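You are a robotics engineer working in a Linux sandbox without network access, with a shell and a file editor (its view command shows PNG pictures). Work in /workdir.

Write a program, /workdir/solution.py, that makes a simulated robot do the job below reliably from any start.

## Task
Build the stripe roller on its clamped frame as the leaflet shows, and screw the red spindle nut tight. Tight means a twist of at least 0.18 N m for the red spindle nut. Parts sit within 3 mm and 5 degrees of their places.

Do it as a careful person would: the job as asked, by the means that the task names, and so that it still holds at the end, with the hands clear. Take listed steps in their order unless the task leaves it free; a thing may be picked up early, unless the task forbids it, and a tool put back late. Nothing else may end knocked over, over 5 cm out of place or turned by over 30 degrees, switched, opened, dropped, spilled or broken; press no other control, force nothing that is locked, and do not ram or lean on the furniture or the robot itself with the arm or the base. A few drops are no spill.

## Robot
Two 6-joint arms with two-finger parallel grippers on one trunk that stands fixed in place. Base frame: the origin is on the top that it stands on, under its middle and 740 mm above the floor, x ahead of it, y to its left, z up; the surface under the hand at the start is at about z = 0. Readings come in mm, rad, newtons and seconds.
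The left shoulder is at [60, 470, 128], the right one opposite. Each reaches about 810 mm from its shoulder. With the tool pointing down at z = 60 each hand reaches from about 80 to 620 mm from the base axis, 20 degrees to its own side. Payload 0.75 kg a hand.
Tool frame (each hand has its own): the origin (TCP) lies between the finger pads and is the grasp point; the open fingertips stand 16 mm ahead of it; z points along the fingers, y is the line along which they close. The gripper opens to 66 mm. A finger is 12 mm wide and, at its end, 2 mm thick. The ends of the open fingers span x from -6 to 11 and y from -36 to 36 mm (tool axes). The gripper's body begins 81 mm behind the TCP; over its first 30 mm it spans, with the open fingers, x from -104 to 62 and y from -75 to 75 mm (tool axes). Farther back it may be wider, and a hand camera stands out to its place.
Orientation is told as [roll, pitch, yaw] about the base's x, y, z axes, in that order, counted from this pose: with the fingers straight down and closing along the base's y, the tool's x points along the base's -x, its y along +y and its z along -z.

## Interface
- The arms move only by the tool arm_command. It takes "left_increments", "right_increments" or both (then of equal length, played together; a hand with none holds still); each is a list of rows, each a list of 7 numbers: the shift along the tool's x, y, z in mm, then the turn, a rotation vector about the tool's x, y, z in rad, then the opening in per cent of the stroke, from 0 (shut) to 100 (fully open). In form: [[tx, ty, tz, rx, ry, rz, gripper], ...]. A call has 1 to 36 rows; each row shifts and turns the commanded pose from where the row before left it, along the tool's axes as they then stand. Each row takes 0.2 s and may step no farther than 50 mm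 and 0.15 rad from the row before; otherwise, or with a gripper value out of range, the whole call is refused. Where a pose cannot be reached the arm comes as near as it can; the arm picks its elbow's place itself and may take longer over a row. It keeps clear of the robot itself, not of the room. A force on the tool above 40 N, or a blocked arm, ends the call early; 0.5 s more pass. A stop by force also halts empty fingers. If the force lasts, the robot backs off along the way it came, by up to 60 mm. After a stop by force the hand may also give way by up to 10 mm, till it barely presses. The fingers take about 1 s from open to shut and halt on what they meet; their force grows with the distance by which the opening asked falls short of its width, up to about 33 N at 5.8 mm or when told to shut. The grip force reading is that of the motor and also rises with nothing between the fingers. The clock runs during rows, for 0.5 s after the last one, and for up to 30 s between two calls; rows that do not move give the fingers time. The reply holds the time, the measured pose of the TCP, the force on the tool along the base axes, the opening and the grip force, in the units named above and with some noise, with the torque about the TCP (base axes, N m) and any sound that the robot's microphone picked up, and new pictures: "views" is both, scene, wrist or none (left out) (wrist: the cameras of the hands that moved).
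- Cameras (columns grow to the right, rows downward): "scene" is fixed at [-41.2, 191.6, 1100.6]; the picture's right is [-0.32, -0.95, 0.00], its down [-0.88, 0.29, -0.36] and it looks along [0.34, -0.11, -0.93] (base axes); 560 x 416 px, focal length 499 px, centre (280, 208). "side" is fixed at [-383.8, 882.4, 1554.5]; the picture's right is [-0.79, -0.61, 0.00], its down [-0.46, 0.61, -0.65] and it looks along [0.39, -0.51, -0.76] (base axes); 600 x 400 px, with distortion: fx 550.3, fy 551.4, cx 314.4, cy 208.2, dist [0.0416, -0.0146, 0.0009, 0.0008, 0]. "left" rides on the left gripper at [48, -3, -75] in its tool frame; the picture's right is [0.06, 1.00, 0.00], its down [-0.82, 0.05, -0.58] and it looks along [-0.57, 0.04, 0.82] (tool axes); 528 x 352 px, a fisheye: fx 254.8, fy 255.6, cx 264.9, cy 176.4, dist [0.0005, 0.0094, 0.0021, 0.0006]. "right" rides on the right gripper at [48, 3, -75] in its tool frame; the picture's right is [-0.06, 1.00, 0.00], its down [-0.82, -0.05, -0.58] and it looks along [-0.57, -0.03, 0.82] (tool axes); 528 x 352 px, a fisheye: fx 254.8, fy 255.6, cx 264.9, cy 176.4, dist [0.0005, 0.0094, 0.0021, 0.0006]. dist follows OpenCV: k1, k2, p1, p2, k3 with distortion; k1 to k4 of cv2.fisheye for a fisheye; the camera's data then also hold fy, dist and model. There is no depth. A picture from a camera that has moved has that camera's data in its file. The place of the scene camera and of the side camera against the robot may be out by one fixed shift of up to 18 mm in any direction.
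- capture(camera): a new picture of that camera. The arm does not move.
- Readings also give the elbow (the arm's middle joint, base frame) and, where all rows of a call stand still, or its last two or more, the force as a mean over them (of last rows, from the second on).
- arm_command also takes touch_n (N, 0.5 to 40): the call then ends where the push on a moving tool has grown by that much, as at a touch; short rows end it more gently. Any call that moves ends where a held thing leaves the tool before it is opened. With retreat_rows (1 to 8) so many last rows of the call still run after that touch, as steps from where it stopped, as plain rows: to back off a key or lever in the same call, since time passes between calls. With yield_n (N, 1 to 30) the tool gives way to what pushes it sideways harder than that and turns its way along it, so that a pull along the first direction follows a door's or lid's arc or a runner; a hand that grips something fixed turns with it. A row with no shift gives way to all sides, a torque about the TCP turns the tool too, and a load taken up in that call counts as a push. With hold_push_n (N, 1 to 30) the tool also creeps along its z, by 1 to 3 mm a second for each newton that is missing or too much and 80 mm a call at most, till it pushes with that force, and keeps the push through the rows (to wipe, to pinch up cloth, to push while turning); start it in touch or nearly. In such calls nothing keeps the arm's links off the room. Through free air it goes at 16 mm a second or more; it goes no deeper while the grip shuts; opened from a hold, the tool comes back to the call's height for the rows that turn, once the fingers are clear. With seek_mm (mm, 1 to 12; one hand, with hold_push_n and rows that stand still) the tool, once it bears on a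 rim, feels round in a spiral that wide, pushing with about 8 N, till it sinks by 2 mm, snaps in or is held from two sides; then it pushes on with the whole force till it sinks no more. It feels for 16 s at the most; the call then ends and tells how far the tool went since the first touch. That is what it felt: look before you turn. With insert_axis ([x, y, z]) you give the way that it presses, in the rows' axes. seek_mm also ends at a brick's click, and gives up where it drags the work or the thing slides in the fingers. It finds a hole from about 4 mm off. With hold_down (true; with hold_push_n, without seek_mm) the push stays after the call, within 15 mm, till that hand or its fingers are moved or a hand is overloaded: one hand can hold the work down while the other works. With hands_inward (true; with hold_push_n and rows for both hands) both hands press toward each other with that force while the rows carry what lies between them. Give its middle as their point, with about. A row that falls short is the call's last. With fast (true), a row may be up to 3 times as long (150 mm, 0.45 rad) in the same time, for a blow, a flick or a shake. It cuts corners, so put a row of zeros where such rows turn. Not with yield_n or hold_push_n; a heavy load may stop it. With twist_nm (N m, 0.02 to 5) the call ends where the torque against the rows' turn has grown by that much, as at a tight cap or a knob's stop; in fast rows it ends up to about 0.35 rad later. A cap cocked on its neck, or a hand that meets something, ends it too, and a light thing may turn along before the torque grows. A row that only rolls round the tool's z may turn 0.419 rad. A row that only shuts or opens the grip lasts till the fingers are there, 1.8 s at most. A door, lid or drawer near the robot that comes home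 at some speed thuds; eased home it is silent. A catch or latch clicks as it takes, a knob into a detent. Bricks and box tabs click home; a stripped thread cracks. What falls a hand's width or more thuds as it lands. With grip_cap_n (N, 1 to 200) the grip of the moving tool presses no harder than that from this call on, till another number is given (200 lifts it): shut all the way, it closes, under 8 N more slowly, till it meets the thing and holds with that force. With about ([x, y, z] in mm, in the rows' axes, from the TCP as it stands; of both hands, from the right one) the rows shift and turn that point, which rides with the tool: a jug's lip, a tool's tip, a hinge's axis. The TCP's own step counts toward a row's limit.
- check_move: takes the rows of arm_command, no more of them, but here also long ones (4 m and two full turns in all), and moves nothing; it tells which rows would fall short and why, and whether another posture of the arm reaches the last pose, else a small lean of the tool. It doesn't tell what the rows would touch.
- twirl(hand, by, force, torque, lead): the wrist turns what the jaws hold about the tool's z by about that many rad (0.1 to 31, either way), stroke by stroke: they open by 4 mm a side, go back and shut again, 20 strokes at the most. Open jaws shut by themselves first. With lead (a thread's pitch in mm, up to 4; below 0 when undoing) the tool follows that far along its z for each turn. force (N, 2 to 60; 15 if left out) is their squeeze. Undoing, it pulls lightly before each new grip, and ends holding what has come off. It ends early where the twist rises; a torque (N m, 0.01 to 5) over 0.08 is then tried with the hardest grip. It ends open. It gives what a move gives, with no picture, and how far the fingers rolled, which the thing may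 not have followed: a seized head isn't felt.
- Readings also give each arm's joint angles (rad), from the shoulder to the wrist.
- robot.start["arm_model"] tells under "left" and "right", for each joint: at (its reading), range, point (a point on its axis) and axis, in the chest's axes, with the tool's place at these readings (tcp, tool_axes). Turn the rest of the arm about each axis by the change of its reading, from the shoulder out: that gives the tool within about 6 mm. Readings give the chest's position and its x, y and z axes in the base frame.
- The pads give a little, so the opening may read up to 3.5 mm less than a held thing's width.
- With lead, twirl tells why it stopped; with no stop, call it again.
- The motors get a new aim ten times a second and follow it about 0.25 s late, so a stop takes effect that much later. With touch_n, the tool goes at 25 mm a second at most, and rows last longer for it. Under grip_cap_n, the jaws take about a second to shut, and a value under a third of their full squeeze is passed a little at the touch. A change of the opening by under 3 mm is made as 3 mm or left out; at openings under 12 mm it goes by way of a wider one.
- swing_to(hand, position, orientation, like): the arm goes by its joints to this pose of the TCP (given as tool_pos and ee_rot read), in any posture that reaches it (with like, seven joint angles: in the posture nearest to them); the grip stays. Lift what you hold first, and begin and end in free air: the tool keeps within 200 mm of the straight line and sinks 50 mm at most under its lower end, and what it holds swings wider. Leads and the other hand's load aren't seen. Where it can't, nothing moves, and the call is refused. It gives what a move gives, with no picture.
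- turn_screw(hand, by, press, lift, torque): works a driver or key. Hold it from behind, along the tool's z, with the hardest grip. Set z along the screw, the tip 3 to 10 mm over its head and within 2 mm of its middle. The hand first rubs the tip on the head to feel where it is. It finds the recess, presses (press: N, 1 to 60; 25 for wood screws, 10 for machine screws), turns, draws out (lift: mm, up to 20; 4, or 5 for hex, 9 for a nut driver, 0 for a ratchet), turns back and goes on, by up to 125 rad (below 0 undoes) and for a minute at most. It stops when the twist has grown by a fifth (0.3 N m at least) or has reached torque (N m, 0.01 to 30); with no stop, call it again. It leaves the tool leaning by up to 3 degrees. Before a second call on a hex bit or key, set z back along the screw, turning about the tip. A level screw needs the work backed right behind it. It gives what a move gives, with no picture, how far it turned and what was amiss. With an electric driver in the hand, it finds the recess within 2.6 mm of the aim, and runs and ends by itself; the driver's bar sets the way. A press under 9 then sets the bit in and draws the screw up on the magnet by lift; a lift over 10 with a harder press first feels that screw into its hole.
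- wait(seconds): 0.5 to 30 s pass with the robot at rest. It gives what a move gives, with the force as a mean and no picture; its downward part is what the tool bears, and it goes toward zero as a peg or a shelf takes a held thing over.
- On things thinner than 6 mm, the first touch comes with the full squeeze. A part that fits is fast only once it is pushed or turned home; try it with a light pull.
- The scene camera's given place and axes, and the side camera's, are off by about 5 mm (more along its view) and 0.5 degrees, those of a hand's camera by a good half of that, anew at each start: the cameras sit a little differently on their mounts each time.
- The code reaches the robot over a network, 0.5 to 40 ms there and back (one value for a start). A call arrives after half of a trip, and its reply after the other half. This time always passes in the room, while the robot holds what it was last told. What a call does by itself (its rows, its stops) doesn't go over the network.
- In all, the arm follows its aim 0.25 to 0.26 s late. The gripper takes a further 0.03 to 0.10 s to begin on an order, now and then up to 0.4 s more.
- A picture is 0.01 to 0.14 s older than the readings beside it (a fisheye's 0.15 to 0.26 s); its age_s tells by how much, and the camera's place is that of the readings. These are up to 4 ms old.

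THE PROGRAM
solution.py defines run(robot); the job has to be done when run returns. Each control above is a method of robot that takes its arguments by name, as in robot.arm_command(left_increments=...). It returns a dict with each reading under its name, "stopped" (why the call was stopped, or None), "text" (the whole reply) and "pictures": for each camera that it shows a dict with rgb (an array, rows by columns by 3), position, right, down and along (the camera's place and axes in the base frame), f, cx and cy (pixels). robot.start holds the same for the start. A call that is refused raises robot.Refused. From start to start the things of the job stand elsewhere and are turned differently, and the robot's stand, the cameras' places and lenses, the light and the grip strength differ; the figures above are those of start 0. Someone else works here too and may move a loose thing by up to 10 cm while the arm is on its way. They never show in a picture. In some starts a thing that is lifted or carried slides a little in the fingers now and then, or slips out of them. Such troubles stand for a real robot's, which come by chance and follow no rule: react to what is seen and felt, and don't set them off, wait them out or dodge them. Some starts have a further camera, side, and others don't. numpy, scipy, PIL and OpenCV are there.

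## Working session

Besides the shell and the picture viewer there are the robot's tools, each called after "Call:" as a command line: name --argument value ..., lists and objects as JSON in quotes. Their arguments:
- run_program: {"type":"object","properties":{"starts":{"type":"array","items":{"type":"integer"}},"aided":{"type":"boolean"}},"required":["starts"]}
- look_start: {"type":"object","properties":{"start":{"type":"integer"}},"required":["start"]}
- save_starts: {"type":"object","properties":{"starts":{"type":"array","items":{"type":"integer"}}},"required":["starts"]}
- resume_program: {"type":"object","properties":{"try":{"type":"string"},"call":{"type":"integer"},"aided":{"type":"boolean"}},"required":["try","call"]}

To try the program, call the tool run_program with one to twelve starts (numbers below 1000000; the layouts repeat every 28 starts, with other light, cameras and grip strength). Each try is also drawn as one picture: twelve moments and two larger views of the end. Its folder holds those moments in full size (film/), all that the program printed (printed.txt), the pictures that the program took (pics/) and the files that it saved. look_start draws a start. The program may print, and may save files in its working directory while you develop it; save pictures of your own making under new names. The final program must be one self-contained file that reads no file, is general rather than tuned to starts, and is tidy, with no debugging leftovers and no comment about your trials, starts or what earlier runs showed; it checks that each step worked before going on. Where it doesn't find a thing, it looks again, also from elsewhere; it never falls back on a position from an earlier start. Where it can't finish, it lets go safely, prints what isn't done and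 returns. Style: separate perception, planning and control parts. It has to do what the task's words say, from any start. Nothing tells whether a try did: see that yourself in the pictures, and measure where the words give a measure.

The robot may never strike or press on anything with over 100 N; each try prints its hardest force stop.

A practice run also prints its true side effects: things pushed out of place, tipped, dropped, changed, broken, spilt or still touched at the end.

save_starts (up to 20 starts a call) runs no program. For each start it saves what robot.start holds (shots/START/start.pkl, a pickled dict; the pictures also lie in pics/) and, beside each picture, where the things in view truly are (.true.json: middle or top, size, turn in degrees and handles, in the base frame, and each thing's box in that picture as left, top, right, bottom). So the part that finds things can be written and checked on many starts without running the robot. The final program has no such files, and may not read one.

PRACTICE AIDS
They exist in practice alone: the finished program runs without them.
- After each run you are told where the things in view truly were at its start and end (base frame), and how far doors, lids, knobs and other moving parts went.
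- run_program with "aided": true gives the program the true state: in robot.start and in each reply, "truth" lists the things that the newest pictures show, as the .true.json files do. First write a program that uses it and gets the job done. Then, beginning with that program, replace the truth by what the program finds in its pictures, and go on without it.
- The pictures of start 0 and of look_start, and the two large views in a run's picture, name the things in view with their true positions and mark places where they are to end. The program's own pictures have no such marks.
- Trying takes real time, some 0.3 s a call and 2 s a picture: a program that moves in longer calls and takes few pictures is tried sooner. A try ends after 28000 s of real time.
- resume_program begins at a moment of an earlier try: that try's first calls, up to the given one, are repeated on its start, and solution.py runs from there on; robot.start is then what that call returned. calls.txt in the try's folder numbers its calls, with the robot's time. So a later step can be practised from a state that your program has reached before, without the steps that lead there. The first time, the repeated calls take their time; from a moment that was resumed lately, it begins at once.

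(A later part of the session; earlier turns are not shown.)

```bash
cd /workdir && cat src/30_model* src/40_planning*
```

```text
# --------------------------------------------------------------------------------------
# The arms: kinematics, and calibration from the pictures
# --------------------------------------------------------------------------------------

MOVING_JOINTS = [0, 1, 3, 4, 5, 6]
CHEST = np.array([0.0, 0.0, 128.0])


def read_pose(reply, side):
    axes = Rotation.from_euler("xyz", reply[f"{side}_ee_rot"]).as_matrix() @ POINTING_DOWN
    return Pose(np.array(reply[f"{side}_tool_pos"], float), axes)


class Chain:
    """The kinematics of one arm."""

    def __init__(self, model):
        self.zero = np.array(model["at"])[MOVING_JOINTS]
        self.points = np.array(model["point"])[MOVING_JOINTS] + CHEST
        self.axes = unit(np.array(model["axis"], float)[MOVING_JOINTS])
        self.mirror = np.sign(self.axes[0, 2])
        self.low, self.high = np.array(model["range"])[MOVING_JOINTS].T
        self.tool = Pose(np.array(model["tcp"]) + CHEST, orthonormal(np.array(model["tool_axes"]).T))

    def forward(self, joints):
        """The tool's pose, each joint's axis, and a point on each axis."""
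        turn, shift = np.eye(3), np.zeros(3)
        axes, points = np.empty((6, 3)), np.empty((6, 3))
        for i in range(6):
            axes[i], points[i] = turn @ self.axes[i], turn @ self.points[i] + shift
            turn = turn @ rotation(self.axes[i] * (joints[i] - self.zero[i]))
            shift = points[i] - turn @ self.points[i]
        return Pose(shift, turn).carrying(self.tool), axes, points

    def pose(self, joints):
        return self.forward(joints)[0]

    def inverse(self, pose, near=None):
        """The joints for a pose, elbow up, or None where it is out of reach."""
        if near is None:
            outward = pose.position - self.points[0]
            waist = math.atan2(outward[1], outward[0])
            yaw = math.atan2(-pose.axes[0, 1], pose.axes[1, 1])
            roll = (waist - yaw + np.pi) % (2 * np.pi) - np.pi
            near = [self.mirror * waist, 0.1, 1.6, 0.0, 1.4, self.mirror * roll]
        joints = np.array(near, float)
        for _ in range(30):
            tool, axes, points = self.forward(joints)
            error = np.r_[pose.position - tool.position, 200 * rotation_vector(pose.axes @ tool.axes.T)]
            if np.abs(error).max() < 0.01:
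                return joints
            slopes = np.vstack([np.cross(axes, tool.position - points).T, 200 * axes.T])
            joints += np.linalg.solve(slopes.T @ slopes + 4 * np.eye(6), slopes.T @ error).clip(-0.4, 0.4)
        return None

    def allows(self, joints, margin=0.12):
        return (joints is not None and joints[2] > 0.55 and joints[4] > 0.2
                and np.all(joints > self.low + margin) and np.all(joints < self.high - margin))

    def weight_levers(self, joints):
        """The lever (m) of the hand's weight about each joint."""
        tool, axes, points = self.forward(joints)
        return (axes * np.cross(tool.to_world([0, 0, -120.0]) - points, -UP)).sum(1) / 1000.0


class MountedCamera:
    """A camera whose place on its carrier is a little off: by a shift, then a turn."""

    def __init__(self, mount, shift_spread, turn_spread):
        self.mount = mount
        self.spread = np.repeat([shift_spread, turn_spread], 3)
        self.errors = np.zeros(6)

    def carrier(self, _joints):
        """The carrier's pose, and the twists (turn, speed at the origin) of its own errors."""
        return Pose(np.zeros(3), np.eye(3)), np.zeros((0, 3)), np.zeros((0, 3))

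    def on_carrier(self):
        return Pose(self.mount.position + self.errors[:3], rotation(self.errors[3:6]) @ self.mount.axes)

    def place(self, joints=None):
        return self.carrier(joints)[0].carrying(self.on_carrier())

    def place_and_twists(self, joints):
        carrier, turns, speeds = self.carrier(joints)
        place, ways = carrier.carrying(self.on_carrier()), carrier.axes.T
        return (place, np.vstack([np.zeros((3, 3)), ways, turns]),
                np.vstack([ways, np.cross(place.position, ways), speeds]))


class ArmModel(MountedCamera):
    """An arm with its camera. Its joints are off their readings by an offset and by a sag."""

    def __init__(self, start, side):
        super().__init__(read_pose(start, side).seeing(told_place(start["pictures"][side])), 2.5, 0.006)
        self.side = side
        self.chain = Chain(start["arm_model"][side])
        self.spread = np.r_[self.spread, 0.02, 0.03, 0.03, 0.05, 0.05, 0.07, 1e-6, 0.05, 0.05, 0.1, 0.1, 1e-6]
        self.errors = np.zeros(18)

    def joint_errors(self, joints):
        return self.errors[6:12] + self.errors[12:] * self.chain.weight_levers(joints)

    def true_joints(self, read_joints):
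        return read_joints + self.joint_errors(read_joints)

    def read_joints(self, true_joints):
        return true_joints - self.joint_errors(true_joints - self.joint_errors(true_joints))

    def carrier(self, joints):
        if joints is None:
            return Pose(np.zeros(3), np.eye(3)), np.zeros((12, 3)), np.zeros((12, 3))
        tool, axes, points = self.chain.forward(self.true_joints(joints))
        turns = np.vstack([axes, axes * self.chain.weight_levers(joints)[:, None]])
        return tool, turns, np.cross(np.vstack([points, points]), turns)


@dataclass(eq=False)
class Part:
    """A part on the table: the middle of its top face, and when and how well it was last seen."""
    kind: Kind
    top: np.ndarray
    seen: float = 0.0
    quality: float = 0.0
    failed_grasps: list = field(default_factory=list)


@dataclass
class Shot:
    """Rays, in a camera's axes, to parts or to fixed points; joints None means the tool's axes."""
    camera: MountedCamera
    joints: np.ndarray
    targets: list
    rays: np.ndarray
    spread: float


def adjust(cameras, shots, rounds=4):
    """Bundle adjustment: the cameras' errors and the parts' places that best explain the shots."""
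    parts = list({target: None for shot in shots for target in shot.targets if isinstance(target, Part)})
    spread = np.concatenate([camera.spread for camera in cameras] + [np.full(2 * len(parts), 50.0)])
    first = dict(zip(cameras + parts, np.cumsum([0] + [len(c.spread) for c in cameras] + [2] * len(parts))))
    for remaining in range(rounds - 1, -1, -1):
        prior = np.concatenate([camera.errors for camera in cameras] + [np.zeros(2 * len(parts))])
        normal, pull = np.eye(len(spread)), -prior / spread
        for shot in shots:
            place, turns, speeds = shot.camera.place_and_twists(shot.joints)
            for target, ray in zip(shot.targets, shot.rays @ place.axes.T):
                point = target.top if isinstance(target, Part) else target
                square = (np.eye(3) - np.outer(ray, ray)) / np.linalg.norm(point - place.position) / shot.spread
                miss, slopes = square @ (point - place.position), np.zeros((3, len(spread)))
                slopes[:, first[shot.camera]:][:, :len(turns)] = -square @ (speeds + np.cross(turns, point)).T
                if isinstance(target, Part):
                    slopes[:, first[target]:][:, :2] = square[:, :2]
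                slopes *= spread
                weight = 1.0 / (1.0 + miss @ miss / (2.5 * 2.0 ** max(remaining - 1, 0)) ** 2)
                normal += weight * slopes.T @ slopes
                pull -= weight * slopes.T @ miss
        step = np.linalg.solve(normal, pull) * spread
        for camera in cameras:
            camera.errors += step[first[camera]:][:len(camera.errors)]
        for part in parts:
            part.top[:2] += step[first[part]:][:2]


def match_roughly(sightings, parts):
    """Pair sightings from an uncalibrated camera with parts, by the shift that most pairs share."""
    pairs = [(seen, part) for seen in sightings for part in parts
             if seen.kind is part.kind and distance_xy(seen.top, part.top) < 90]
    best, best_score = [], 0.0
    for pivot, anchor in pairs:
        agreeing = []
        for seen, part in pairs:
            miss = distance_xy(seen.top - pivot.top, part.top - anchor.top)
            if miss < 5 + 0.15 * distance_xy(seen.top, pivot.top):
                agreeing.append((seen, part))
        score = len(agreeing) - distance_xy(pivot.top, anchor.top) / 100
        if score > best_score:
            best, best_score = agreeing, score
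    return best if len(best) > 1 else []


class World:
    """What is known: the calibration of the cameras and arms, the fixed things, the loose parts."""

    def __init__(self, start):
        self.arms = {side: ArmModel(start, side) for side in ("left", "right")}
        self.scene = MountedCamera(told_place(start["pictures"]["scene"]), 12.0, 0.01)
        self.layout = Layout()
        self.spindle_seen = None
        self.stack = []
        self.parts = []
        self.shots = []
        self.looks = 0

    def stack_top(self):
        return COLLAR_TOP + sum(kind.height for kind in self.stack)

    def parts_of(self, kind):
        return [part for part in self.parts if part.kind is kind]

    def note_spindle(self, joints, xy):
        self.spindle_seen = joints, self.arms["right"].place(joints).to_local(at_height(xy, SPINDLE_TOP))

    def spindle(self):
        """The spindle's tip. It is kept as the right hand's camera saw it, to follow the calibration."""
        joints, in_camera = self.spindle_seen
        return at_height(self.arms["right"].place(joints).to_world(in_camera), SPINDLE_TOP)

    def _behind_stack(self, eye, point):
        if not self.stack:
            return False
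        line = point + np.outer(np.linspace(COLLAR_TOP, self.stack_top(), 20) - point[2], eye - point) / (eye - point)[2]
        return np.linalg.norm((line - self.spindle())[:, :2], axis=1).min() < 12.0

    def view(self, camera, joints, picture):
        return View(picture, camera.place(joints))

    def calibrate(self, rounds=4):
        adjust([*self.arms.values(), self.scene], self.shots, rounds)

    def _record(self, camera, joints, view, pairs):
        pairs = [(seen, part) for seen, part in pairs if seen.quality > 0.6]
        if pairs:
            rays = unit(view.place.to_local([seen.top for seen, _ in pairs]))
            spread = 0.35 / view.lens.focal[0]
            self.shots.append(Shot(camera, joints, [part for _, part in pairs], rays, spread))

    def note_fingertips(self, arm, picture):
        seen = find_fingertips(View(picture, arm.mount))
        if seen:
            self.shots.append(Shot(arm, None, [tip for tip, _ in seen], np.array([ray for _, ray in seen]), 0.005))

    def note_roughly(self, camera, joints, picture):
        """Learn a camera's errors from the parts already known, without changing the list of them."""
        view = self.view(camera, joints, picture)
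        pairs = match_roughly(find_parts(view, Layout()), self.parts)
        self._record(camera, joints, view, pairs)
        self.calibrate(7)
        return len(pairs)

    def note(self, camera, joints, picture):
        """Bring the list of parts up to date; gives the (sighting, part) pairs of this picture."""
        view = self.view(camera, joints, picture)
        self.looks += 1
        pairs = []
        for seen in find_parts(view, self.layout):
            if self._behind_stack(view.place.position, seen.top):
                continue
            same = [part for part in self.parts if part.kind is seen.kind and distance_xy(part.top, seen.top) < 6]
            if not same and seen.quality < CLEAR_SIGHTING and self.surplus(seen.kind) >= 0:
                continue
            if not same:
                same = [Part(seen.kind, seen.top.copy())]
                self.parts = [part for part in self.parts
                              if distance_xy(part.top, seen.top) > 0.7 * (part.kind.radius + seen.kind.radius)]
                self.parts += same
            same[0].seen, same[0].quality = self.looks, max(same[0].quality, seen.quality)
            pairs.append((seen, same[0]))
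        self._record(camera, joints, view, pairs)
        for part in [part for part in self.parts if part.seen < self.looks]:
            if self.surplus(part.kind) > 0 and looks_bare(view, part.kind, part.top):
                self.parts.remove(part)
        return pairs

    def surplus(self, kind):
        """How many more parts of this kind are noted than are still to be mounted."""
        return len(self.parts_of(kind)) + self.stack.count(kind) - STEPS.count(kind)

    def forget(self, part):
        self.parts = [other for other in self.parts if other is not part]


# --------------------------------------------------------------------------------------
# Planning
# --------------------------------------------------------------------------------------

TRAVEL_CLEARANCE = 18.0
TRAVEL_HEIGHT = 265.0
HOVER = 42.0
PAD_MIDDLE = 3.0

# Balls (x, y, z, radius) that cover the hand, in the tool's axes; a finger's y is from its pad.
FINGER_BALLS = np.array([[x, y, z, radius] for xs, y, z, radius in (
    ((1, 6), 1.5, 13, 3), ((0, 7.5), 2.5, 6, 4.5), ((-1, 9), 4, -3, 6), ((-3, 11), 7, -14, 8),
    ((-6, 15), 11, -28, 11), ((-12, 22), 15, -46, 14), ((-6, 14), 18, -66, 15)) for x in xs])
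BODY_BALLS = np.array([[x, y, -98, 20] for x in (-13, 14) for y in (-58, -30, 0, 30, 58)] + [
    [54, 0, -82, 13], [38, 0, -85, 10], [-87, -14, -112, 28], [-87, 14, -112, 28], [-52, 0, -122, 18],
    [-5, 0, -135, 36], [-5, 0, -170, 36], [0, 0, -205, 34]], float)
FOREARM = np.linspace(0.0, 0.87, 7)[:, None]
ARM_RADII = np.array([20.0, 28, 28, 45, 34, 32, 32, 32, 32, 32])
ELBOW_OFFSET = 0.197


def tool_axes(yaw, tilt=0.0):
    """Pointing down, turned by yaw; a tilt leans the fingers about the line along which they close."""
    return rotation(yaw * UP) @ rotation([0.0, -tilt, 0.0]) @ POINTING_DOWN


def hand_balls(opening, load=None):
    """The hand's balls at this opening, with those of a part held at the fingertips."""
    finger = FINGER_BALLS + [0.0, opening / 2, 0.0, 0.0]
    balls = [finger, finger * [1, -1, 1, 1], BODY_BALLS]
    if load:
        rim = around(10) * (load.radius - 4.0) + [PAD_MIDDLE, 0.0, FINGERTIP + fingertip_height(load) - 5.0]
        balls.append(np.column_stack([rim, np.full(len(rim), 5.0)]))
    return np.vstack(balls)


def arm_balls(axes, points):
    """The middles of balls on the upper arm's corner behind the elbow, on the elbow's motors and on the forearm."""
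    corner = points[1] + rotation(-ELBOW_OFFSET * axes[1]) @ (points[2] - points[1]) * math.cos(ELBOW_OFFSET)
    motors = corner + 0.58 * (points[2] - corner) + np.outer([-46.0, 46.0], axes[1])
    return np.vstack([corner, motors, points[2] + FOREARM * (points[4] - points[2])])


def fingertip_height(kind):
    """How far above a part's underside the fingertips end when they hold it."""
    return max(2.0, 0.5 * kind.height - 5.0)


def lowest_grip(axes):
    """The height of the tool above a level surface that its fingertips just clear."""
    return 1.0 - (FINGER_OUTLINE[1:3] * [1, 0, 1] @ axes.T)[:, 2].min()


def outside(*beyond):
    """The distance from a solid, from how far a point lies beyond each pair of its faces."""
    beyond = np.stack(np.broadcast_arrays(*beyond))
    return np.linalg.norm(np.maximum(beyond, 0.0), axis=0) + np.minimum(beyond.max(0), 0.0)


def block(pose, along, half_width, heights):
    def distance(points):
        x, y, z = np.moveaxis(pose.to_local(points), -1, 0)
        return outside(np.maximum(along[0] - x, x - along[1]), np.abs(y) - half_width,
                       np.maximum(heights[0] - z, z - heights[1]))
    return distance


def column(xy, radius, top):
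    return lambda points: outside(np.linalg.norm(points[..., :2] - xy[:2], axis=-1) - radius,
                                  points[..., 2] - top)


def tent(leaflet):
    lean = math.atan2(0.5 * LEAFLET_DEPTH, LEAFLET_HEIGHT)

    def distance(points):
        x, y, z = np.moveaxis(leaflet.pose().to_local(points), -1, 0)
        return outside(z * math.sin(lean) - x * math.cos(lean), np.abs(y) - LEAFLET_HALF_WIDTH - 6.0,
                       z - LEAFLET_HEIGHT)
    return distance


def fixed_obstacles(world, stack_top):
    """(distance, margin) of each thing that stays where it is."""
    origin = np.zeros(2)
    obstacles = [(lambda points: world.layout.wall - np.abs(points[..., 1]), 9.0),
                 (column(origin, POST_FOOT, POST_FOOT_TOP), 8.0), (column(origin, 22.0, 2000.0), 10.0)]
    obstacles += [(column(base, ARM_FOOT, ARM_FOOT_TOP), 8.0) for base in ARM_BASES.values()]
    obstacles += [(column(base, 62.0, 170.0), 4.0) for base in ARM_BASES.values()]
    obstacles += [(tent(leaflet), 10.0) for leaflet in world.layout.leaflets]
    if world.layout.frame:
        frame = world.layout.frame.pose()
        spindle = frame.to_world([SPINDLE_ALONG, 0.0, 0.0])
        obstacles += [(block(frame, (-BOARD_HALF[0], BOARD_HALF[0]), BOARD_HALF[1], (0, BOARD_TOP)), 3.0),
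                      (block(frame, (33, 65), 21.0, (0, 38)), 5.0),
                      (block(frame, (15, 92), 11.0, (0, 44)), 5.0),
                      (block(frame, (-16, 22), 6.0, (0, 116)), 6.0),
                      (block(frame, (-89, -60), 11.0, (0, 100)), 6.0),
                      (block(frame, HANDLE_ALONG, 15.0, (HANDLE_HEIGHT - 15, HANDLE_HEIGHT + 15)), 6.0),
                      (column(spindle, SPINDLE_RADIUS, SPINDLE_TOP), 6.0),
                      (column(spindle, YELLOW.radius if stack_top > COLLAR_TOP else 0.0, stack_top), 6.0)]
    return obstacles


class Planner:
    """Finds ways for one arm, in true joint angles, past the things that are known."""

    def __init__(self, world, side, opening=FULL_OPENING, load=None, target=None, stack_top=None):
        self.chain, self.base = world.arms[side].chain, ARM_BASES[side]
        self.inward = -np.sign(self.base[1])
        self.balls = hand_balls(opening, load)
        self.obstacles = fixed_obstacles(world, stack_top or world.stack_top()) + [
            (column(part.top, part.kind.radius, part.top[2]), 2.0) for part in world.parts if part is not target]

    def clearances(self, postures):
        """For each posture, the room left to each obstacle; last, that to the table."""
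        centres = []
        for joints in postures:
            tool, axes, points = self.chain.forward(joints)
            centres.append(np.vstack([tool.to_world(self.balls[:, :3]), arm_balls(axes, points)]))
        centres, radii = np.array(centres), np.r_[self.balls[:, 3], ARM_RADII]
        rooms = [distance(centres) - margin for distance, margin in self.obstacles] + [centres[..., 2]]
        return (np.array(rooms) - radii).min(-1).T

    def reach(self, pose, near=None):
        joints = self.chain.inverse(pose, near)
        return joints if self.chain.allows(joints) else None

    def posture(self, radius, bearing, height, roll, tilt=0.0):
        """The joints that put the tool at this radius and bearing (toward the other arm) from the base."""
        yaw = self.inward * bearing
        axes = tool_axes(yaw, tilt) @ rotation(self.chain.mirror * roll * UP)
        return self.reach(Pose(at_height(self.base + radius * heading(yaw)[:2], height), axes))

    def _sweep(self, start, end):
        """Postures close together from start to end, with their clearances."""
        shift = self.chain.pose(end).position - self.chain.pose(start).position
        count = math.ceil(max(np.linalg.norm(shift) / 8.0, np.abs(end - start).max() / 0.06, 1.0))
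        postures = np.linspace(start, end, count + 1)
        return postures, self.clearances(postures)

    def passable(self, start, end):
        """Whether the way comes no nearer to anything than is safe, or than its own ends are."""
        rooms = self._sweep(start, end)[1]
        return bool(np.all(rooms >= np.minimum(np.minimum(rooms[0], rooms[-1]), TRAVEL_CLEARANCE) - 1.5))

    def paced(self, start, end):
        """The postures of the rows from start to end; they are shorter where there is little room."""
        postures, rooms = self._sweep(start, end)
        poses = [self.chain.pose(joints) for joints in postures]
        moves = [a.seeing(b) for a, b in zip(poses, poses[1:])]
        rows = [max(np.linalg.norm(move.position) / 30.0, np.linalg.norm(rotation_vector(move.axes)) / 0.125)
                for move in moves]
        pace = np.interp(rooms[1:].min(1), (0.0, 30.0), (0.35, 1.0))
        elapsed = np.r_[0.0, np.cumsum(rows / pace + 1e-6)]
        ticks = np.linspace(0.0, elapsed[-1], math.ceil(elapsed[-1]) + 1)[1:]
        return start + np.interp(ticks, elapsed, np.linspace(0, 1, len(postures)))[:, None] * (end - start)

    def _ways_out(self, joints, scatter):
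        """Postures above this one: straight up, toward the open middle, and so many at random."""
        pose = self.chain.pose(joints)
        outward = pose.position[:2] - self.base
        radius, bearing = np.linalg.norm(outward), self.inward * math.atan2(outward[1], outward[0])
        yield from (self.reach(pose.shifted(rise * UP), joints) for rise in (30.0, 90.0, 180.0))
        for height in (110.0, 190.0, TRAVEL_HEIGHT):
            if height > pose.position[2] - 30:
                yield self.posture(np.clip(radius, 250, 430), max(bearing, 0.0), height, joints[5])
        yield self.posture(270.0, max(bearing, 0.2), TRAVEL_HEIGHT + 20, joints[5])
        yield self.posture(300.0, 0.7, TRAVEL_HEIGHT + 20, joints[5])
        chance = np.random.default_rng(scatter)
        for _ in range(scatter):
            shift = at_height(chance.normal(0, 45, 2), chance.uniform(0, max(40.0, 260 - pose.position[2])))
            yield self.reach(Pose(pose.position + shift, rotation(chance.normal(0, 0.15, 3)) @ pose.axes), joints)

    def route(self, start, end):
        """A short passable chain of postures from start to end, or None."""
        if self.passable(start, end):
            return [start, end]
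        for scatter in (0, 25, 60):
            stops = [joints for ends in (start, end) for joints in self._ways_out(ends, scatter) if joints is not None]
            way = self._shortest(start, end, stops)
            if way:
                return way
        return None

    def _shortest(self, start, end, stops):
        stops = np.array([start, end] + stops)
        rooms = self.clearances(stops)
        usable = np.all(rooms >= np.minimum(rooms[:2].min(0) - 1.5, 0.0), 1)
        stops, tightness = stops[usable], np.maximum(TRAVEL_CLEARANCE - rooms[usable].min(1), 0.0)
        places = np.array([np.r_[self.chain.pose(joints).position, 60 * joints] for joints in stops])
        lengths = np.linalg.norm(places[:, None] - places, axis=-1) + 20.0 + 8.0 * tightness
        queue, settled = [(0.0, 0.0, [0])], set()
        while queue:
            _, length, way = heapq.heappop(queue)
            here = way[-1]
            if here in settled or (len(way) > 1 and not self.passable(stops[way[-2]], stops[here])):
                continue
            if here == 1:
                return list(stops[way])
            settled.add(here)
            for onward in set(range(len(stops))) - settled:
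                longer = length + lengths[here, onward]
                heapq.heappush(queue, (longer + (onward != 1) * lengths[onward, 1], longer, way + [onward]))
        return None


@dataclass
class Grasp:
    """How one hand takes a part that stands on the table, or sets it down; joints are those above it."""
    side: str
    kind: Kind
    axes: np.ndarray
    tilt: float
    opening: float
    joints: np.ndarray = None
    room: float = 0.0
    score: float = 0.0
    failures: int = 0

    def pose(self, xy, rise=0.0):
        """The tool's pose for a part at this place, or so much above it."""
        height = fingertip_height(self.kind) * math.cos(self.tilt) + lowest_grip(self.axes) - 1.0
        middle = self.axes @ [PAD_MIDDLE, 0.0, FINGERTIP - 0.5 * self.kind.height]
        return Pose(at_height(xy[:2] - middle[:2], height + rise), self.axes)

    def is_like(self, other):
        return self.side == other.side and np.linalg.norm(rotation_vector(self.axes @ other.axes.T)) < 0.3

    def is_ready_for_spindle(self):
        return self.side == "right" and self.tilt == 0.0


def room_for(planner, grasp, xy):
    """The posture above a part at this place and the room on the way down to it; None if out of reach."""
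    reach = planner.reach if grasp.joints is None else planner.chain.inverse
    low = reach(grasp.pose(xy), grasp.joints)
    high = None if low is None else reach(grasp.pose(xy, HOVER), low)
    if high is None:
        return None, -np.inf
    over_table = (grasp.pose(xy).to_world(BODY_BALLS[:, :3])[:, 2] - BODY_BALLS[:, 3]).min() - 12.0
    return high, min(planner.clearances(np.linspace(low, high, 4))[:, :-1].min(), over_table)


def find_grasp(world, side, kind, xy, tilts, target=None, roll=0.0, stack_top=None):
    """The grasp with the most room, and the least turning from this roll; None if none is in reach."""
    outward = xy[:2] - ARM_BASES[side]
    bearing = math.atan2(outward[1], outward[0])
    grasps = []
    for spare in (22.0, 10.0):
        opening = min(FULL_OPENING, 2 * kind.radius + spare)
        planner = Planner(world, side, opening, None, target, stack_top)
        for tilt, turn in itertools.product(tilts, np.radians(np.arange(-160, 161, 10))):
            grasp = Grasp(side, kind, tool_axes(bearing - turn, tilt), tilt, opening)
            joints, room = room_for(planner, grasp, xy)
            if joints is not None:
                failures = sum(map(grasp.is_like, target.failed_grasps if target else ()))
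                score = min(room, 14.0) + 4 * min(room, 0.0) + 30 * (room > 0) + 0.6 * spare
                score -= 1.5 * abs(joints[5] - roll) + 15 * abs(tilt) + 20 * failures
                grasps.append(replace(grasp, joints=joints, room=room, score=score, failures=failures))
    return max(grasps, key=lambda grasp: grasp.score, default=None)


UPRIGHT = (0.0,)
LEANING = (-0.7, -0.55, -0.4, -0.2, 0.2, 0.4, 0.55, 0.7)
TIGHTEST_ROOM = -5.0


def choose_grasp(world, part, roll=0.0, stack_top=None):
    """The right hand upright if there is room; else any grasp that can bring the part to a better place."""
    tight = []
    for side, tilts in (("right", UPRIGHT), ("left", UPRIGHT), ("right", LEANING), ("left", LEANING)):
        if distance_xy(part.top, ARM_BASES[side]) < 600 + 170 * max(tilts):
            grasp = find_grasp(world, side, part.kind, part.top, tilts, part, roll, stack_top)
            if grasp and grasp.room > 2.0 and not grasp.failures:
                return grasp
            if grasp and grasp.room > TIGHTEST_ROOM:
                tight.append(grasp)
    return max(tight, key=lambda grasp: grasp.room - 10 * grasp.failures, default=None)


def find_free_spot(world, grasp, near, is_bare):
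    """A bare place where this hand can set its part down and the right hand can take it upright."""
    spots = table_grid((130, 400, -500, 130), 20.0).reshape(-1, 2)
    things = Planner(world, "right").obstacles
    room = np.min([distance(at_height(spots, height)) for distance, _ in things for height in (10.0, 100.0)], 0)
    room -= grasp.kind.radius
    costs = 0.1 * np.linalg.norm(spots - near[:2], axis=-1) - np.minimum(room, 55.0)
    for side in ("right", grasp.side):
        costs += np.maximum(np.abs(np.linalg.norm(spots - ARM_BASES[side], axis=-1) - 380.0) - 130.0, 0.0)
    best, best_room = None, 0.0
    for index in [i for i in np.argsort(costs) if room[i] > 12.0 and is_bare(spots[i])][:40]:
        upright = find_grasp(world, "right", grasp.kind, spots[index], UPRIGHT, stack_top=SPINDLE_SHOULDER)
        if upright and upright.room > max(best_room, 3.0):
            setting = find_grasp(world, grasp.side, grasp.kind, spots[index], (grasp.tilt,), roll=grasp.joints[5])
            if setting and min(upright.room, setting.room) > best_room:
                best, best_room = (spots[index], setting), min(upright.room, setting.room)
        if best_room > 8.0:
            break
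    return best
```

```bash
cd /workdir && cat src/50_control*
```

```text
# --------------------------------------------------------------------------------------
# Control
# --------------------------------------------------------------------------------------

MOST_ROWS = 36
PARKED = (250.0, 0.0, 300.0, 0.0)
LIGHT_GRIP, FULL_GRIP = 20.0, 200.0

# A joint rests behind its command by its friction, and the shoulder sinks under the arm's weight.
JOINT_FRICTION = np.array([0.002, 0.009, 0.006, 0.0, 0.003, 0.002])
FRICTION_TRAVEL = 0.008
SHOULDER_SAG = np.array([0.0, -0.023, 0.0, 0.0, 0.0, 0.0])
MOST_TRIM = np.array([9.0, 9.0, 14.0, 0.05, 0.05, 0.05])
BEARING_FORCE = 12.0


class Setback(Exception):
    """A step did not work, and may be tried again."""


class Unfinished(Exception):
    """The job cannot be carried on."""


class Hand:
    """Moves one arm. Goals are true poses; the trim makes up for what the arm still misses them by.

    load is the kind of part that it carries, held that part's top face in the tool's axes,
    and grasp the way it was taken.
    """

    def __init__(self, robot, world, side):
        self.robot, self.world, self.side = robot, world, side
        self.model = world.arms[side]
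        self.chain = self.model.chain
        self.asked_opening = FULL_OPENING
        self.load = self.held = self.grasp = None
        self.parked = False
        self.trim, self.drag = np.zeros(6), np.zeros(6)
        self._take_reply(robot.start, restart=True)

    # Readings

    def _take_reply(self, reply, restart):
        """Note the readings. After a call that ended elsewhere than told, go on from where the arm is."""
        measured = read_pose(reply, self.side)
        readings = np.array(reply[f"{self.side}_joint angles"])[MOVING_JOINTS]
        finer = self.chain.inverse(measured, readings)
        self.joints = readings if finer is None else finer
        self.opening = reply[f"{self.side}_opening"]
        self.support = reply[f"{self.side}_ft_force"][2]
        self.twist = float(np.array(reply[f"{self.side}_wrist_torque"]) @ -measured.axes[:, 2])
        if restart:
            self.command, self.aimed = measured, self.joints

    def pose(self):
        return self.chain.pose(self.model.true_joints(self.joints))

    def aim(self):
        return self.chain.pose(self.model.true_joints(self.aimed))

    def miss(self):
        """From the tool to where it was aimed: the shift, then the turn."""
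        aim, tool = self.aim(), self.pose()
        return np.r_[aim.position - tool.position, rotation_vector(aim.axes @ tool.axes.T)]

    def is_at(self, goal, within):
        return bool(np.all(np.abs(self.pose().position - goal.position) < within))

    def grips(self, kind):
        return 2 * kind.radius - 7.0 < self.opening < 2 * kind.radius + 2.0

    def picture(self):
        return self.robot.capture(camera=self.side)["pictures"][self.side]

    def view(self):
        return self.world.view(self.model, self.joints, self.picture())

    def planner(self):
        return Planner(self.world, self.side, 2 * self.load.radius if self.load else self.asked_opening, self.load)

    # Rows

    def _rows_to(self, true_joints):
        """The rows to a near posture, with friction, sag and the trim made up for."""
        joints = self.model.read_joints(true_joints)
        self.drag = (self.drag + (joints - self.aimed) / FRICTION_TRAVEL).clip(-1.0, 1.0)
        self.aimed = joints
        pose = self.chain.pose(joints + JOINT_FRICTION * self.drag + SHOULDER_SAG * self.chain.weight_levers(joints))
        pose = Pose(pose.position + self.trim[:3], rotation(self.trim[3:]) @ pose.axes)
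        move, self.command = self.command.seeing(pose), pose
        turn = rotation_vector(move.axes)
        count = math.ceil(max(np.linalg.norm(move.position) / 48.0, np.linalg.norm(turn) / 0.145, 1e-6))
        return [[*(move.position / count) @ rotation(turn * i / count), *(turn / count)] for i in range(count)]

    def _play(self, rows, still=0, **options):
        """Play rows with the opening asked; tells whether they all ran."""
        opening = 100 * self.asked_opening / FULL_OPENING
        rows = [[float(value) for value in (*row, opening)] for row in rows + [np.zeros(6)] * still]
        for first in range(0, len(rows), MOST_ROWS):
            reply = self.robot.arm_command(**{f"{self.side}_increments": rows[first:first + MOST_ROWS]}, **options)
            cut_short = bool(reply["stopped"]) or any("out of reach" in key for key in reply)
            self._take_reply(reply, restart=cut_short or "hold_push_n" in options)
            if cut_short:
                break
        if self.load and cut_short and rows[0][:6] != [0.0] * 6:
            self.rest(2)
        if self.load and not self.grips(self.load):
            kind = self.load
            self.release()
            raise Setback(f"the {kind.name} slipped out of the fingers")
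        return not cut_short

    def rest(self, rows, **options):
        return self._play([], rows, **options)

    def set_opening(self, opening, **options):
        self.asked_opening = min(opening, FULL_OPENING)
        self.rest(2, **options)

    def release(self, opening=None):
        opening, self.load = opening or 2 * self.load.radius + 22.0, None
        self.set_opening(opening)

    def take(self, grasp, top):
        """Shut the fingers on a part whose top face has this pose; tells whether they hold it."""
        self.set_opening(0.0, grip_cap_n=FULL_GRIP)
        if not self.grips(grasp.kind):
            self.set_opening(grasp.opening)
            return False
        self.load, self.grasp, self.held = grasp.kind, grasp, self.pose().seeing(top)
        self.held.position[1] = 0.0
        return True

    def look_at_load(self):
        """See how the part sits in the fingers by now; gives the picture."""
        picture = self.picture()
        self.held = find_held(View(picture, self.model.on_carrier()), self.load, self.held)[0] or self.held
        return picture

    def holding(self, underside, axes):
        """The pose, near these axes, that has the held part upright with its underside here."""
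        axes = turn_between(axes @ self.held.axes[:, 2], UP) @ axes
        return Pose(underside + self.load.height * UP - axes @ self.held.position, axes)

    def underside(self):
        return self.pose().carrying(self.held).to_world([0.0, 0.0, -self.load.height])

    # Moves

    def travel(self, goal, opening=None):
        """Go to a posture by a clear way, and have the fingers at this opening there."""
        self.parked = False
        self.asked_opening = max(self.asked_opening, opening or 0.0)
        planner = self.planner()
        route = planner.route(self.model.true_joints(self.aimed), goal)
        if route is None:
            raise Setback(f"the {self.side} arm finds no way")
        rows, self.trim = [], np.zeros(6)
        for start, end in zip(route, route[1:]):
            rows += [row for joints in planner.paced(start, end) for row in self._rows_to(joints)] + [np.zeros(6)]
        if not self._play(rows, still=1):
            raise Setback(f"the {self.side} arm was stopped on its way")
        if opening and opening < self.asked_opening - 2.0:
            self.set_opening(opening)

    def can_stand_at(self, joints):
        return joints is not None and self.planner().clearances([joints]).min() > 10.0

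    def park(self):
        if not self.parked:
            self.travel(self.planner().posture(*PARKED), None if self.load else FULL_OPENING)
            self.parked = True

    def slide(self, goal, step=10.0, still=1):
        """Go straight to a true pose, so many mm a row; tells whether all rows ran."""
        start, joints = self.aim(), self.model.true_joints(self.aimed)
        shift, turn = goal.position - start.position, rotation_vector(goal.axes @ start.axes.T)
        count = math.ceil(max(np.linalg.norm(shift) / step, np.linalg.norm(turn) / 0.05, 1e-6))
        postures = []
        for share in np.linspace(0.0, 1.0, count + 1)[1:]:
            joints = self.chain.inverse(Pose(start.position + share * shift, rotation(share * turn) @ start.axes), joints)
            if joints is None:
                return False
            postures.append(joints)
        return self._play([row for joints in postures for row in self._rows_to(joints)], still)

    def retrim(self, level=1.0, upright=1.0, turn=0.7):
        """Add these shares of the present miss to the trim."""
        self.trim = (self.trim + self.miss() * [level, level, upright, turn, turn, turn]).clip(-MOST_TRIM, MOST_TRIM)

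    def descend(self, goal, stages):
        """Come down on a goal by way of these heights above it, trimming at each."""
        self.retrim(upright=0.0)
        for rank, height in enumerate(stages):
            drop = self.pose().position[2] - goal.position[2] - height
            if rank and drop < 0.5:
                continue
            if rank:
                self.retrim()
            if not self.slide(goal.shifted(height * UP), np.clip(drop / 3, 1.5, 8.0)):
                return False
        return True

    def rise(self, goal, step=10.0):
        for kept in (0.6, 0.0):
            self.trim *= [kept, kept, 0.0, kept, kept, kept]
            if self.slide(goal, step, still=0):
                return

    def settle(self, goal, within):
        """Trim until the tool rests so near the goal it was sent to, along each axis, or bears on something."""
        for _ in range(4):
            if self.is_at(goal, within) or self.support > BEARING_FORCE:
                return
            self.retrim()
            self.slide(goal)

    def roll(self, angle, step, **options):
        """Turn about the tool's z, so many rad a row; tells whether all rows ran."""
        count = max(1, math.ceil(abs(angle) / step))
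        self.command = Pose(self.command.position, self.command.axes @ rotation(angle * UP))
        self.aimed = self.aimed + [0, 0, 0, 0, 0, self.chain.mirror * angle]
        return self._play([[0, 0, 0, 0, 0, angle / count]] * count, still=1, **options)

    def roll_to(self, roll, step, **options):
        return self.roll(self.chain.mirror * (roll - self.aimed[5]), step, **options)
```

```bash
cd /workdir && cat src/60_job*
```

```text
# --------------------------------------------------------------------------------------
# The job
# --------------------------------------------------------------------------------------

# Places to look from: radius, bearing, height, roll and tilt.
SURVEYS = {
    "right": ((280, 0.2, 290, -0.9, 0.0), (330, 0.6, 280, 1.2, 0.0), (400, 0.75, 270, -1.0, -0.15),
              (330, 1.0, 290, -2.0, -0.25), (370, 1.1, 260, 0.0, 0.25), (420, 1.2, 270, 1.5, 0.1)),
    "left": ((350, 1.0, 270, -0.5, 0.2), (420, 0.95, 260, -1.6, 0.0), (450, 1.3, 240, -0.2, 0.25),
             (400, 1.25, 200, 0.7, 0.0), (430, 1.1, 150, -0.9, -0.15)),
}
OVER_SPINDLE = SPINDLE_TOP + 55.0
LOWEST_ON_SPINDLE = SPINDLE_TOP - 72.0
ENTERED = SPINDLE_TOP - 8.0
MOST_LEAN = 0.3
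TRIES = 8

ROLL_END = 2.75
REGRIP_HEIGHT = 6.0
REGRIP_OPENING = 54.0
WRIST_STIFFNESS = 5.0
TWIST_NEEDED, TWIST_WANTED = 0.22, 0.3


class Job:
    """Surveys the table, then mounts the parts one by one."""

    def __init__(self, robot):
        self.robot = robot
        self.world = World(robot.start)
        self.hands = {side: Hand(robot, self.world, side) for side in ("left", "right")}
        self.right = self.hands["right"]
        self.scene_view = None
        self.on_spindle = False
        self.brought = 0

    def build(self):
        self.persist(self.survey)
        self.persist(self.locate_spindle)
        self.persist(self.clear_around_spindle)
        for kind in STEPS:
            self.persist(self.mount, kind)
        self.persist(self.tighten_nut)
        self.persist(self.withdraw)

    def persist(self, step, *arguments):
        for _ in range(TRIES):
            try:
                return step(*arguments)
            except Setback as setback:
                reason = setback
                print("Trying again:", reason)
        raise Unfinished(reason)

    def use(self, side):
        """This hand, once the other is out of its way."""
        for hand in self.hands.values():
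            if hand.side != side:
                hand.park()
        return self.hands[side]

    def withdraw(self):
        self.leave_spindle()
        self.use("right").park()

    # Looking

    def look_at_scene(self):
        picture = self.robot.capture(camera="scene")["pictures"]["scene"]
        self.world.note(self.world.scene, None, picture)
        self.scene_view = self.world.view(self.world.scene, None, picture)
        return picture

    def read_layout(self, views):
        layout = self.world.layout
        self.world.layout = Layout(find_frame(views) or layout.frame, find_leaflets(views) or layout.leaflets,
                                   find_wall(views) or layout.wall)

    def tour(self, side):
        """Take a hand to each place to look from; gives its camera, joints and picture there."""
        hand = self.use(side)
        for place in SURVEYS[side]:
            joints = hand.planner().posture(*place)
            if hand.can_stand_at(joints):
                hand.travel(joints, FULL_OPENING)
                yield hand.model, hand.joints, hand.picture()

    def survey(self):
        """Find the fixed things and the parts, and calibrate both arms on the parts."""
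        world = self.world
        self.read_layout([world.view(world.scene, None, self.robot.start["pictures"]["scene"])])
        self.use("right").park()
        looks = [(world.scene, None, self.look_at_scene())]
        self.read_layout([self.scene_view])
        for side in ("left", "right"):
            for rank, (arm, joints, picture) in enumerate(self.tour(side)):
                if rank < 2:
                    world.note_fingertips(arm, picture)
                world.note_roughly(arm, joints, picture)
                looks.append((arm, joints, picture))
        self.read_layout([world.view(*look) for look in looks])
        if world.layout.frame is None:
            raise Setback("the frame is not to be seen")
        world.shots = [shot for shot in world.shots if shot.joints is None and shot.camera is not world.scene]
        for look in looks:
            world.note(*look)
        world.calibrate()

    def beside_spindle(self, back=0.0, aside=0.0, height=OVER_SPINDLE):
        """The right arm's posture over the spindle, or drawn back from it or aside."""
        tip = self.world.spindle()
        outward = tip[:2] - ARM_BASES["right"]
        axes = tool_axes(math.atan2(outward[1], outward[0]))
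        return self.right.chain.inverse(Pose(at_height(tip, height) + axes @ [back, aside, 0.0], axes))

    def locate_spindle(self):
        hand, world = self.use("right"), self.world
        world.note_spindle(hand.joints, world.layout.frame.pose().to_world([SPINDLE_ALONG, 0.0, 0.0]))
        views = []
        for back, aside in ((0, 40), (0, -40), (15, 0), (-20, 25), (-20, -25), (30, 50), (30, -50)):
            hand.travel(self.beside_spindle(back, aside, OVER_SPINDLE - 10.0))
            views.append(hand.view())
            xy = find_spindle(views, world.spindle()[:2]) if len(views) > 2 else None
            if xy is not None:
                return world.note_spindle(hand.joints, xy)
        raise Setback("the spindle is not to be seen")

    def search(self, kind):
        """Look for a part from the scene camera, then from the hands."""
        self.withdraw()
        self.look_at_scene()
        for side in ("right", "left"):
            if self.world.surplus(kind) >= 0:
                return
            for look in self.tour(side):
                self.world.note(*look)
                if self.world.surplus(kind) >= 0:
                    return

    # Parts on the table

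    def choose(self, kind):
        """The part of this kind that is easiest to take, with its grasp."""
        if self.world.surplus(kind) < 0:
            self.search(kind)
        choices = [(part, choose_grasp(self.world, part)) for part in self.world.parts_of(kind)]
        choices = [(part, grasp) for part, grasp in choices if grasp]
        if not choices:
            raise Setback(f"no {kind.name} is found within reach")
        return max(choices, key=lambda choice: (choice[0].quality > 0.6, choice[1].is_ready_for_spindle(),
                                                choice[1].score))

    def pick(self, part, grasp):
        """Look again from above the part, take it and lift it."""
        hand, world, kind = self.use(grasp.side), self.world, part.kind
        hand.travel(grasp.joints, grasp.opening)
        picture = hand.picture()
        near = [found for seen, found in world.note(hand.model, hand.joints, picture)
                if seen.kind is kind and distance_xy(seen.top, part.top) < 12.0]
        if not near:
            world.forget(part)
            raise Setback(f"the {kind.name} is not where it was")
        part = near[0]
        world.calibrate(2)
        top, _ = fit_standing(world.view(hand.model, hand.joints, picture), kind, part.top)
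        if room_for(Planner(world, grasp.side, grasp.opening, target=part), grasp, top)[1] < min(grasp.room, 2.0) - 4.0:
            raise Setback(f"something is now in the way to the {kind.name}")
        goal = grasp.pose(top)
        if hand.descend(goal, (18.0, 7.0, 0.0)):
            hand.settle(goal, (2.5, 2.5, 2.0))
        taken = hand.is_at(goal, (6.0, 6.0, 4.5)) and hand.take(grasp, Pose(top, np.eye(3)))
        if taken:
            world.forget(part)
        else:
            part.failed_grasps.append(grasp)
        hand.rise(grasp.pose(top, HOVER))
        if not taken:
            raise Setback(f"the fingers missed the {kind.name}")

    def is_bare(self, xy):
        return looks_bare(self.scene_view, YELLOW, at_height(xy, 0.0))

    def set_aside(self, hand):
        """Put the held part down where the right hand can take it upright."""
        world, kind = self.world, hand.load
        self.leave_spindle()
        found = find_free_spot(world, hand.grasp, hand.pose().position, self.is_bare)
        if found is None:
            raise Unfinished(f"there is no free place for the {kind.name}")
        xy, setting = found
        self.use(hand.side).travel(setting.joints)
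        world.note(hand.model, hand.joints, hand.look_at_load())
        if room_for(Planner(world, hand.side, setting.opening, kind), setting, xy)[1] < 0.0:
            raise Setback(f"the place for the {kind.name} is no longer free")
        goal = hand.holding(at_height(xy, -1.0), setting.axes)
        goal = goal.shifted(max(0.0, lowest_grip(goal.axes) - goal.position[2]) * UP)
        if hand.descend(goal, (18.0, 7.0, 0.0)):
            hand.settle(goal, (8.0, 8.0, 3.0))
        hand.release(setting.opening)
        world.parts.append(Part(kind, at_height(xy, kind.height), quality=1.0))
        hand.rise(goal.shifted(HOVER * UP))

    def free_hands(self, keep=None):
        """Set aside what the hands hold, except a part of this kind that is ready for the spindle."""
        for hand in self.hands.values():
            if hand.load and not (hand.load is keep and hand.grasp.is_ready_for_spindle()):
                self.set_aside(hand)

    def clear_around_spindle(self):
        """Move away the parts that the growing roller would put out of reach."""
        self.free_hands()
        for part in list(self.world.parts):
            if distance_xy(part.top, self.world.spindle()) < 115.0:
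                later = choose_grasp(self.world, part, stack_top=SPINDLE_SHOULDER)
                now = choose_grasp(self.world, part) if not later or later.room < 6.0 else None
                if now and (not later or now.room > later.room + 2.0):
                    self.pick(part, now)
                    self.free_hands()

    def fetch(self, kind):
        """End with a part of this kind upright in the right hand."""
        for _ in range(4):
            self.free_hands(keep=kind)
            if self.right.load:
                return
            self.pick(*self.choose(kind))
        raise Setback(f"the {kind.name} can't be taken upright")

    # Parts on the spindle

    def seat(self, kind):
        """The height at which the underside of the next part comes to rest."""
        return THREAD_START if kind is NUT else self.world.stack_top()

    def in_line(self, underside):
        """The tool's pose that has the held part upright on the spindle's axis, its underside this high."""
        axes = self.right.chain.pose(self.beside_spindle()).axes
        return self.right.holding(at_height(self.world.spindle(), underside), axes)

    def leave_spindle(self):
        if self.on_spindle:
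            hand, aim = self.right, self.right.aim()
            self.on_spindle = False
            hand.rise(Pose(at_height(aim.position, max(OVER_SPINDLE - 10.0, aim.position[2])), aim.axes), 15.0)

    def enter(self, kind):
        """Bring the held part over the spindle, see how it sits in the fingers, and lower it over the tip."""
        hand = self.use("right")
        self.brought += 1
        hand.travel(self.beside_spindle())
        hand.look_at_load()
        if hand.held.axes[2, 2] > -math.cos(MOST_LEAN):
            self.set_aside(hand)
            raise Setback(f"the {kind.name} has turned in the fingers")
        self.on_spindle = True
        hand.descend(self.in_line(SPINDLE_TOP), (18.0, 10.0, 4.0))
        hand.retrim(turn=0.0)
        hand.slide(self.in_line(SPINDLE_TOP - 14.0), 2.5)
        if hand.underside()[2] > ENTERED:
            hand.rest(3, hold_push_n=6.0, seek_mm=4.0)
        if hand.underside()[2] > ENTERED:
            if self.brought % 2 == 0:
                self.set_aside(hand)
                self.locate_spindle()
            raise Setback(f"the {kind.name} doesn't go over the spindle's tip")

    def lower(self, kind):
        """Take the part as far down the spindle as the hand can go, and let it come to its seat."""
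        hand = self.right
        seat = self.in_line(self.seat(kind))
        lowest = max(LOWEST_ON_SPINDLE, seat.position[2], self.world.stack_top() + lowest_grip(seat.axes))
        way = hand.pose().position[2] - lowest
        for rest in np.linspace(way, 0.0, math.ceil((way - 2.0) / 35.0) + 1)[1:]:
            hand.retrim(0.5, 0.5, 0.0)
            hand.slide(Pose(at_height(seat.position, lowest + rest), seat.axes), 6.0)
        hand.release()

    def height_on_spindle(self, kind, expected):
        """The height of the top of such a part on the spindle, here or above; None if there is none."""
        hand = self.use("right")
        self.leave_spindle()
        for back, aside in ((90.0, 0.0), (70.0, 40.0), (70.0, -40.0)):
            hand.travel(self.beside_spindle(back, aside), FULL_OPENING)
            view = hand.view()
            for heights, needed in (([expected], 0.2), (np.arange(expected, SPINDLE_TOP + kind.height, 4.0), 0.3)):
                height, sureness = find_on_spindle(view, kind, self.world.spindle(), heights)
                if sureness > needed:
                    return height
        return None

    def take_off(self, kind, height):
        """Take a part off the spindle again."""
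        hand = self.right
        hand.travel(self.beside_spindle(), FULL_OPENING)
        grasp = Grasp("right", kind, hand.aim().axes, 0.0, FULL_OPENING, self.beside_spindle())
        top = at_height(self.world.spindle(), height)
        self.on_spindle = True
        if hand.descend(grasp.pose(top, height - kind.height), (10.0, 0.0)):
            hand.take(grasp, Pose(top, np.eye(3)))
        self.leave_spindle()

    def is_seated(self, kind):
        """Whether the part is in its place. One that hangs higher up is taken off."""
        expected = self.seat(kind) + kind.height
        height = self.height_on_spindle(kind, expected)
        if height is not None and height > max(expected + 7.0, LOWEST_ON_SPINDLE):
            self.take_off(kind, height)
            return False
        return height is not None

    def mount(self, kind):
        self.leave_spindle()
        may_have_fallen_on = self.brought and not any(hand.load for hand in self.hands.values())
        if not (may_have_fallen_on and self.is_seated(kind)):
            self.fetch(kind)
            self.enter(kind)
            self.lower(kind)
            if not self.is_seated(kind):
                raise Setback(f"the {kind.name} is not in its place")
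        self.brought = 0
        self.world.stack.append(kind)
        self.look_at_scene()

    # The nut

    def centre_on_nut(self):
        hand = self.right
        axes = hand.aim().axes
        place = at_height(self.world.spindle(), self.world.stack_top() + REGRIP_HEIGHT)
        goal = Pose(place, turn_between(axes[:, 2], -UP) @ axes)
        hand.slide(goal)
        hand.settle(goal, (1.3, 1.3, 2.5))

    def regrip_nut(self, roll, grip):
        """Let go of the nut, roll the hand to this angle and take the nut again."""
        hand = self.right
        hand.set_opening(REGRIP_OPENING)
        if distance_xy(hand.pose().position, self.world.spindle()) > 3.0:
            self.centre_on_nut()
        hand.roll_to(roll, 0.41)
        self.centre_on_nut()
        hand.set_opening(0.0, grip_cap_n=grip)
        if not hand.grips(NUT):
            hand.set_opening(REGRIP_OPENING)
            raise Setback("the fingers missed the nut")

    def wind_nut(self, idle_twist):
        """Turn the nut on in small steps till it is tight; gives the highest twist."""
        hand = self.right
        self.regrip_nut(0.0, FULL_GRIP)
        most = 0.0
        for _ in range(12):
            twist = abs(hand.twist) - idle_twist
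            most = max(most, twist)
            if most > TWIST_WANTED or hand.aimed[5] > 0.45:
                break
            hand.roll(np.clip((TWIST_WANTED + 0.04 - twist) / WRIST_STIFFNESS, 0.02, 0.06), 0.03)
        return most

    def run_nut_down(self):
        """Start the nut under a light push and turn it till it is tight; gives the number of strokes."""
        hand = self.right
        self.regrip_nut(-ROLL_END, LIGHT_GRIP)
        hand.roll_to(ROLL_END, 0.2, hold_push_n=3.0, twist_nm=0.15)
        idle_twists, wound = [], 0
        for stroke in range(2, 14):
            self.regrip_nut(-ROLL_END, LIGHT_GRIP)
            if hand.roll_to(ROLL_END, 0.25, twist_nm=0.1):
                idle_twists.append(abs(hand.twist))
                continue
            twist = self.wind_nut(np.median(idle_twists or [0.08]))
            wound += twist > TWIST_NEEDED
            if twist > TWIST_WANTED or wound > 1:
                hand.set_opening(REGRIP_OPENING)
                return stroke
        hand.set_opening(REGRIP_OPENING)
        raise Setback("the nut doesn't get tight")

    def reach_nut(self):
        self.leave_spindle()
        self.use("right").travel(self.beside_spindle(height=OVER_SPINDLE - 10.0), REGRIP_OPENING)
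        self.on_spindle = True
        self.centre_on_nut()

    def tighten_nut(self):
        """Screw the nut tight. If it is then not down on the roller, undo it."""
        self.reach_nut()
        strokes = self.run_nut_down()
        height = self.height_on_spindle(NUT, self.world.stack_top())
        if height is None:
            raise Setback("the nut is not to be seen on the spindle")
        if height > self.world.stack_top() + 4.0:
            self.reach_nut()
            for _ in range(strokes + 1):
                self.regrip_nut(ROLL_END, FULL_GRIP)
                self.right.roll_to(-ROLL_END, 0.25)
            self.right.set_opening(REGRIP_OPENING)
            raise Setback("the nut has jammed above the roller")

    def give_up(self):
        """Put down what is held and take the hands out of the way, as far as that can be done."""
        for step in (self.leave_spindle, self.free_hands, self.withdraw):
            try:
                step()
            except (Setback, Unfinished, self.robot.Refused) as trouble:
                print("While clearing up:", trouble)

    def still_to_do(self):
        names = [f"mount the {kind.name}" for kind in STEPS[len(self.world.stack):]]
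        return ", ".join(names + ["screw the nut tight"])


def run(robot):
    job = Job(robot)
    try:
        job.build()
    except (Unfinished, robot.Refused) as trouble:
        print(f"Stopped because {trouble}. Not done: {job.still_to_do()}.")
        job.give_up()
```

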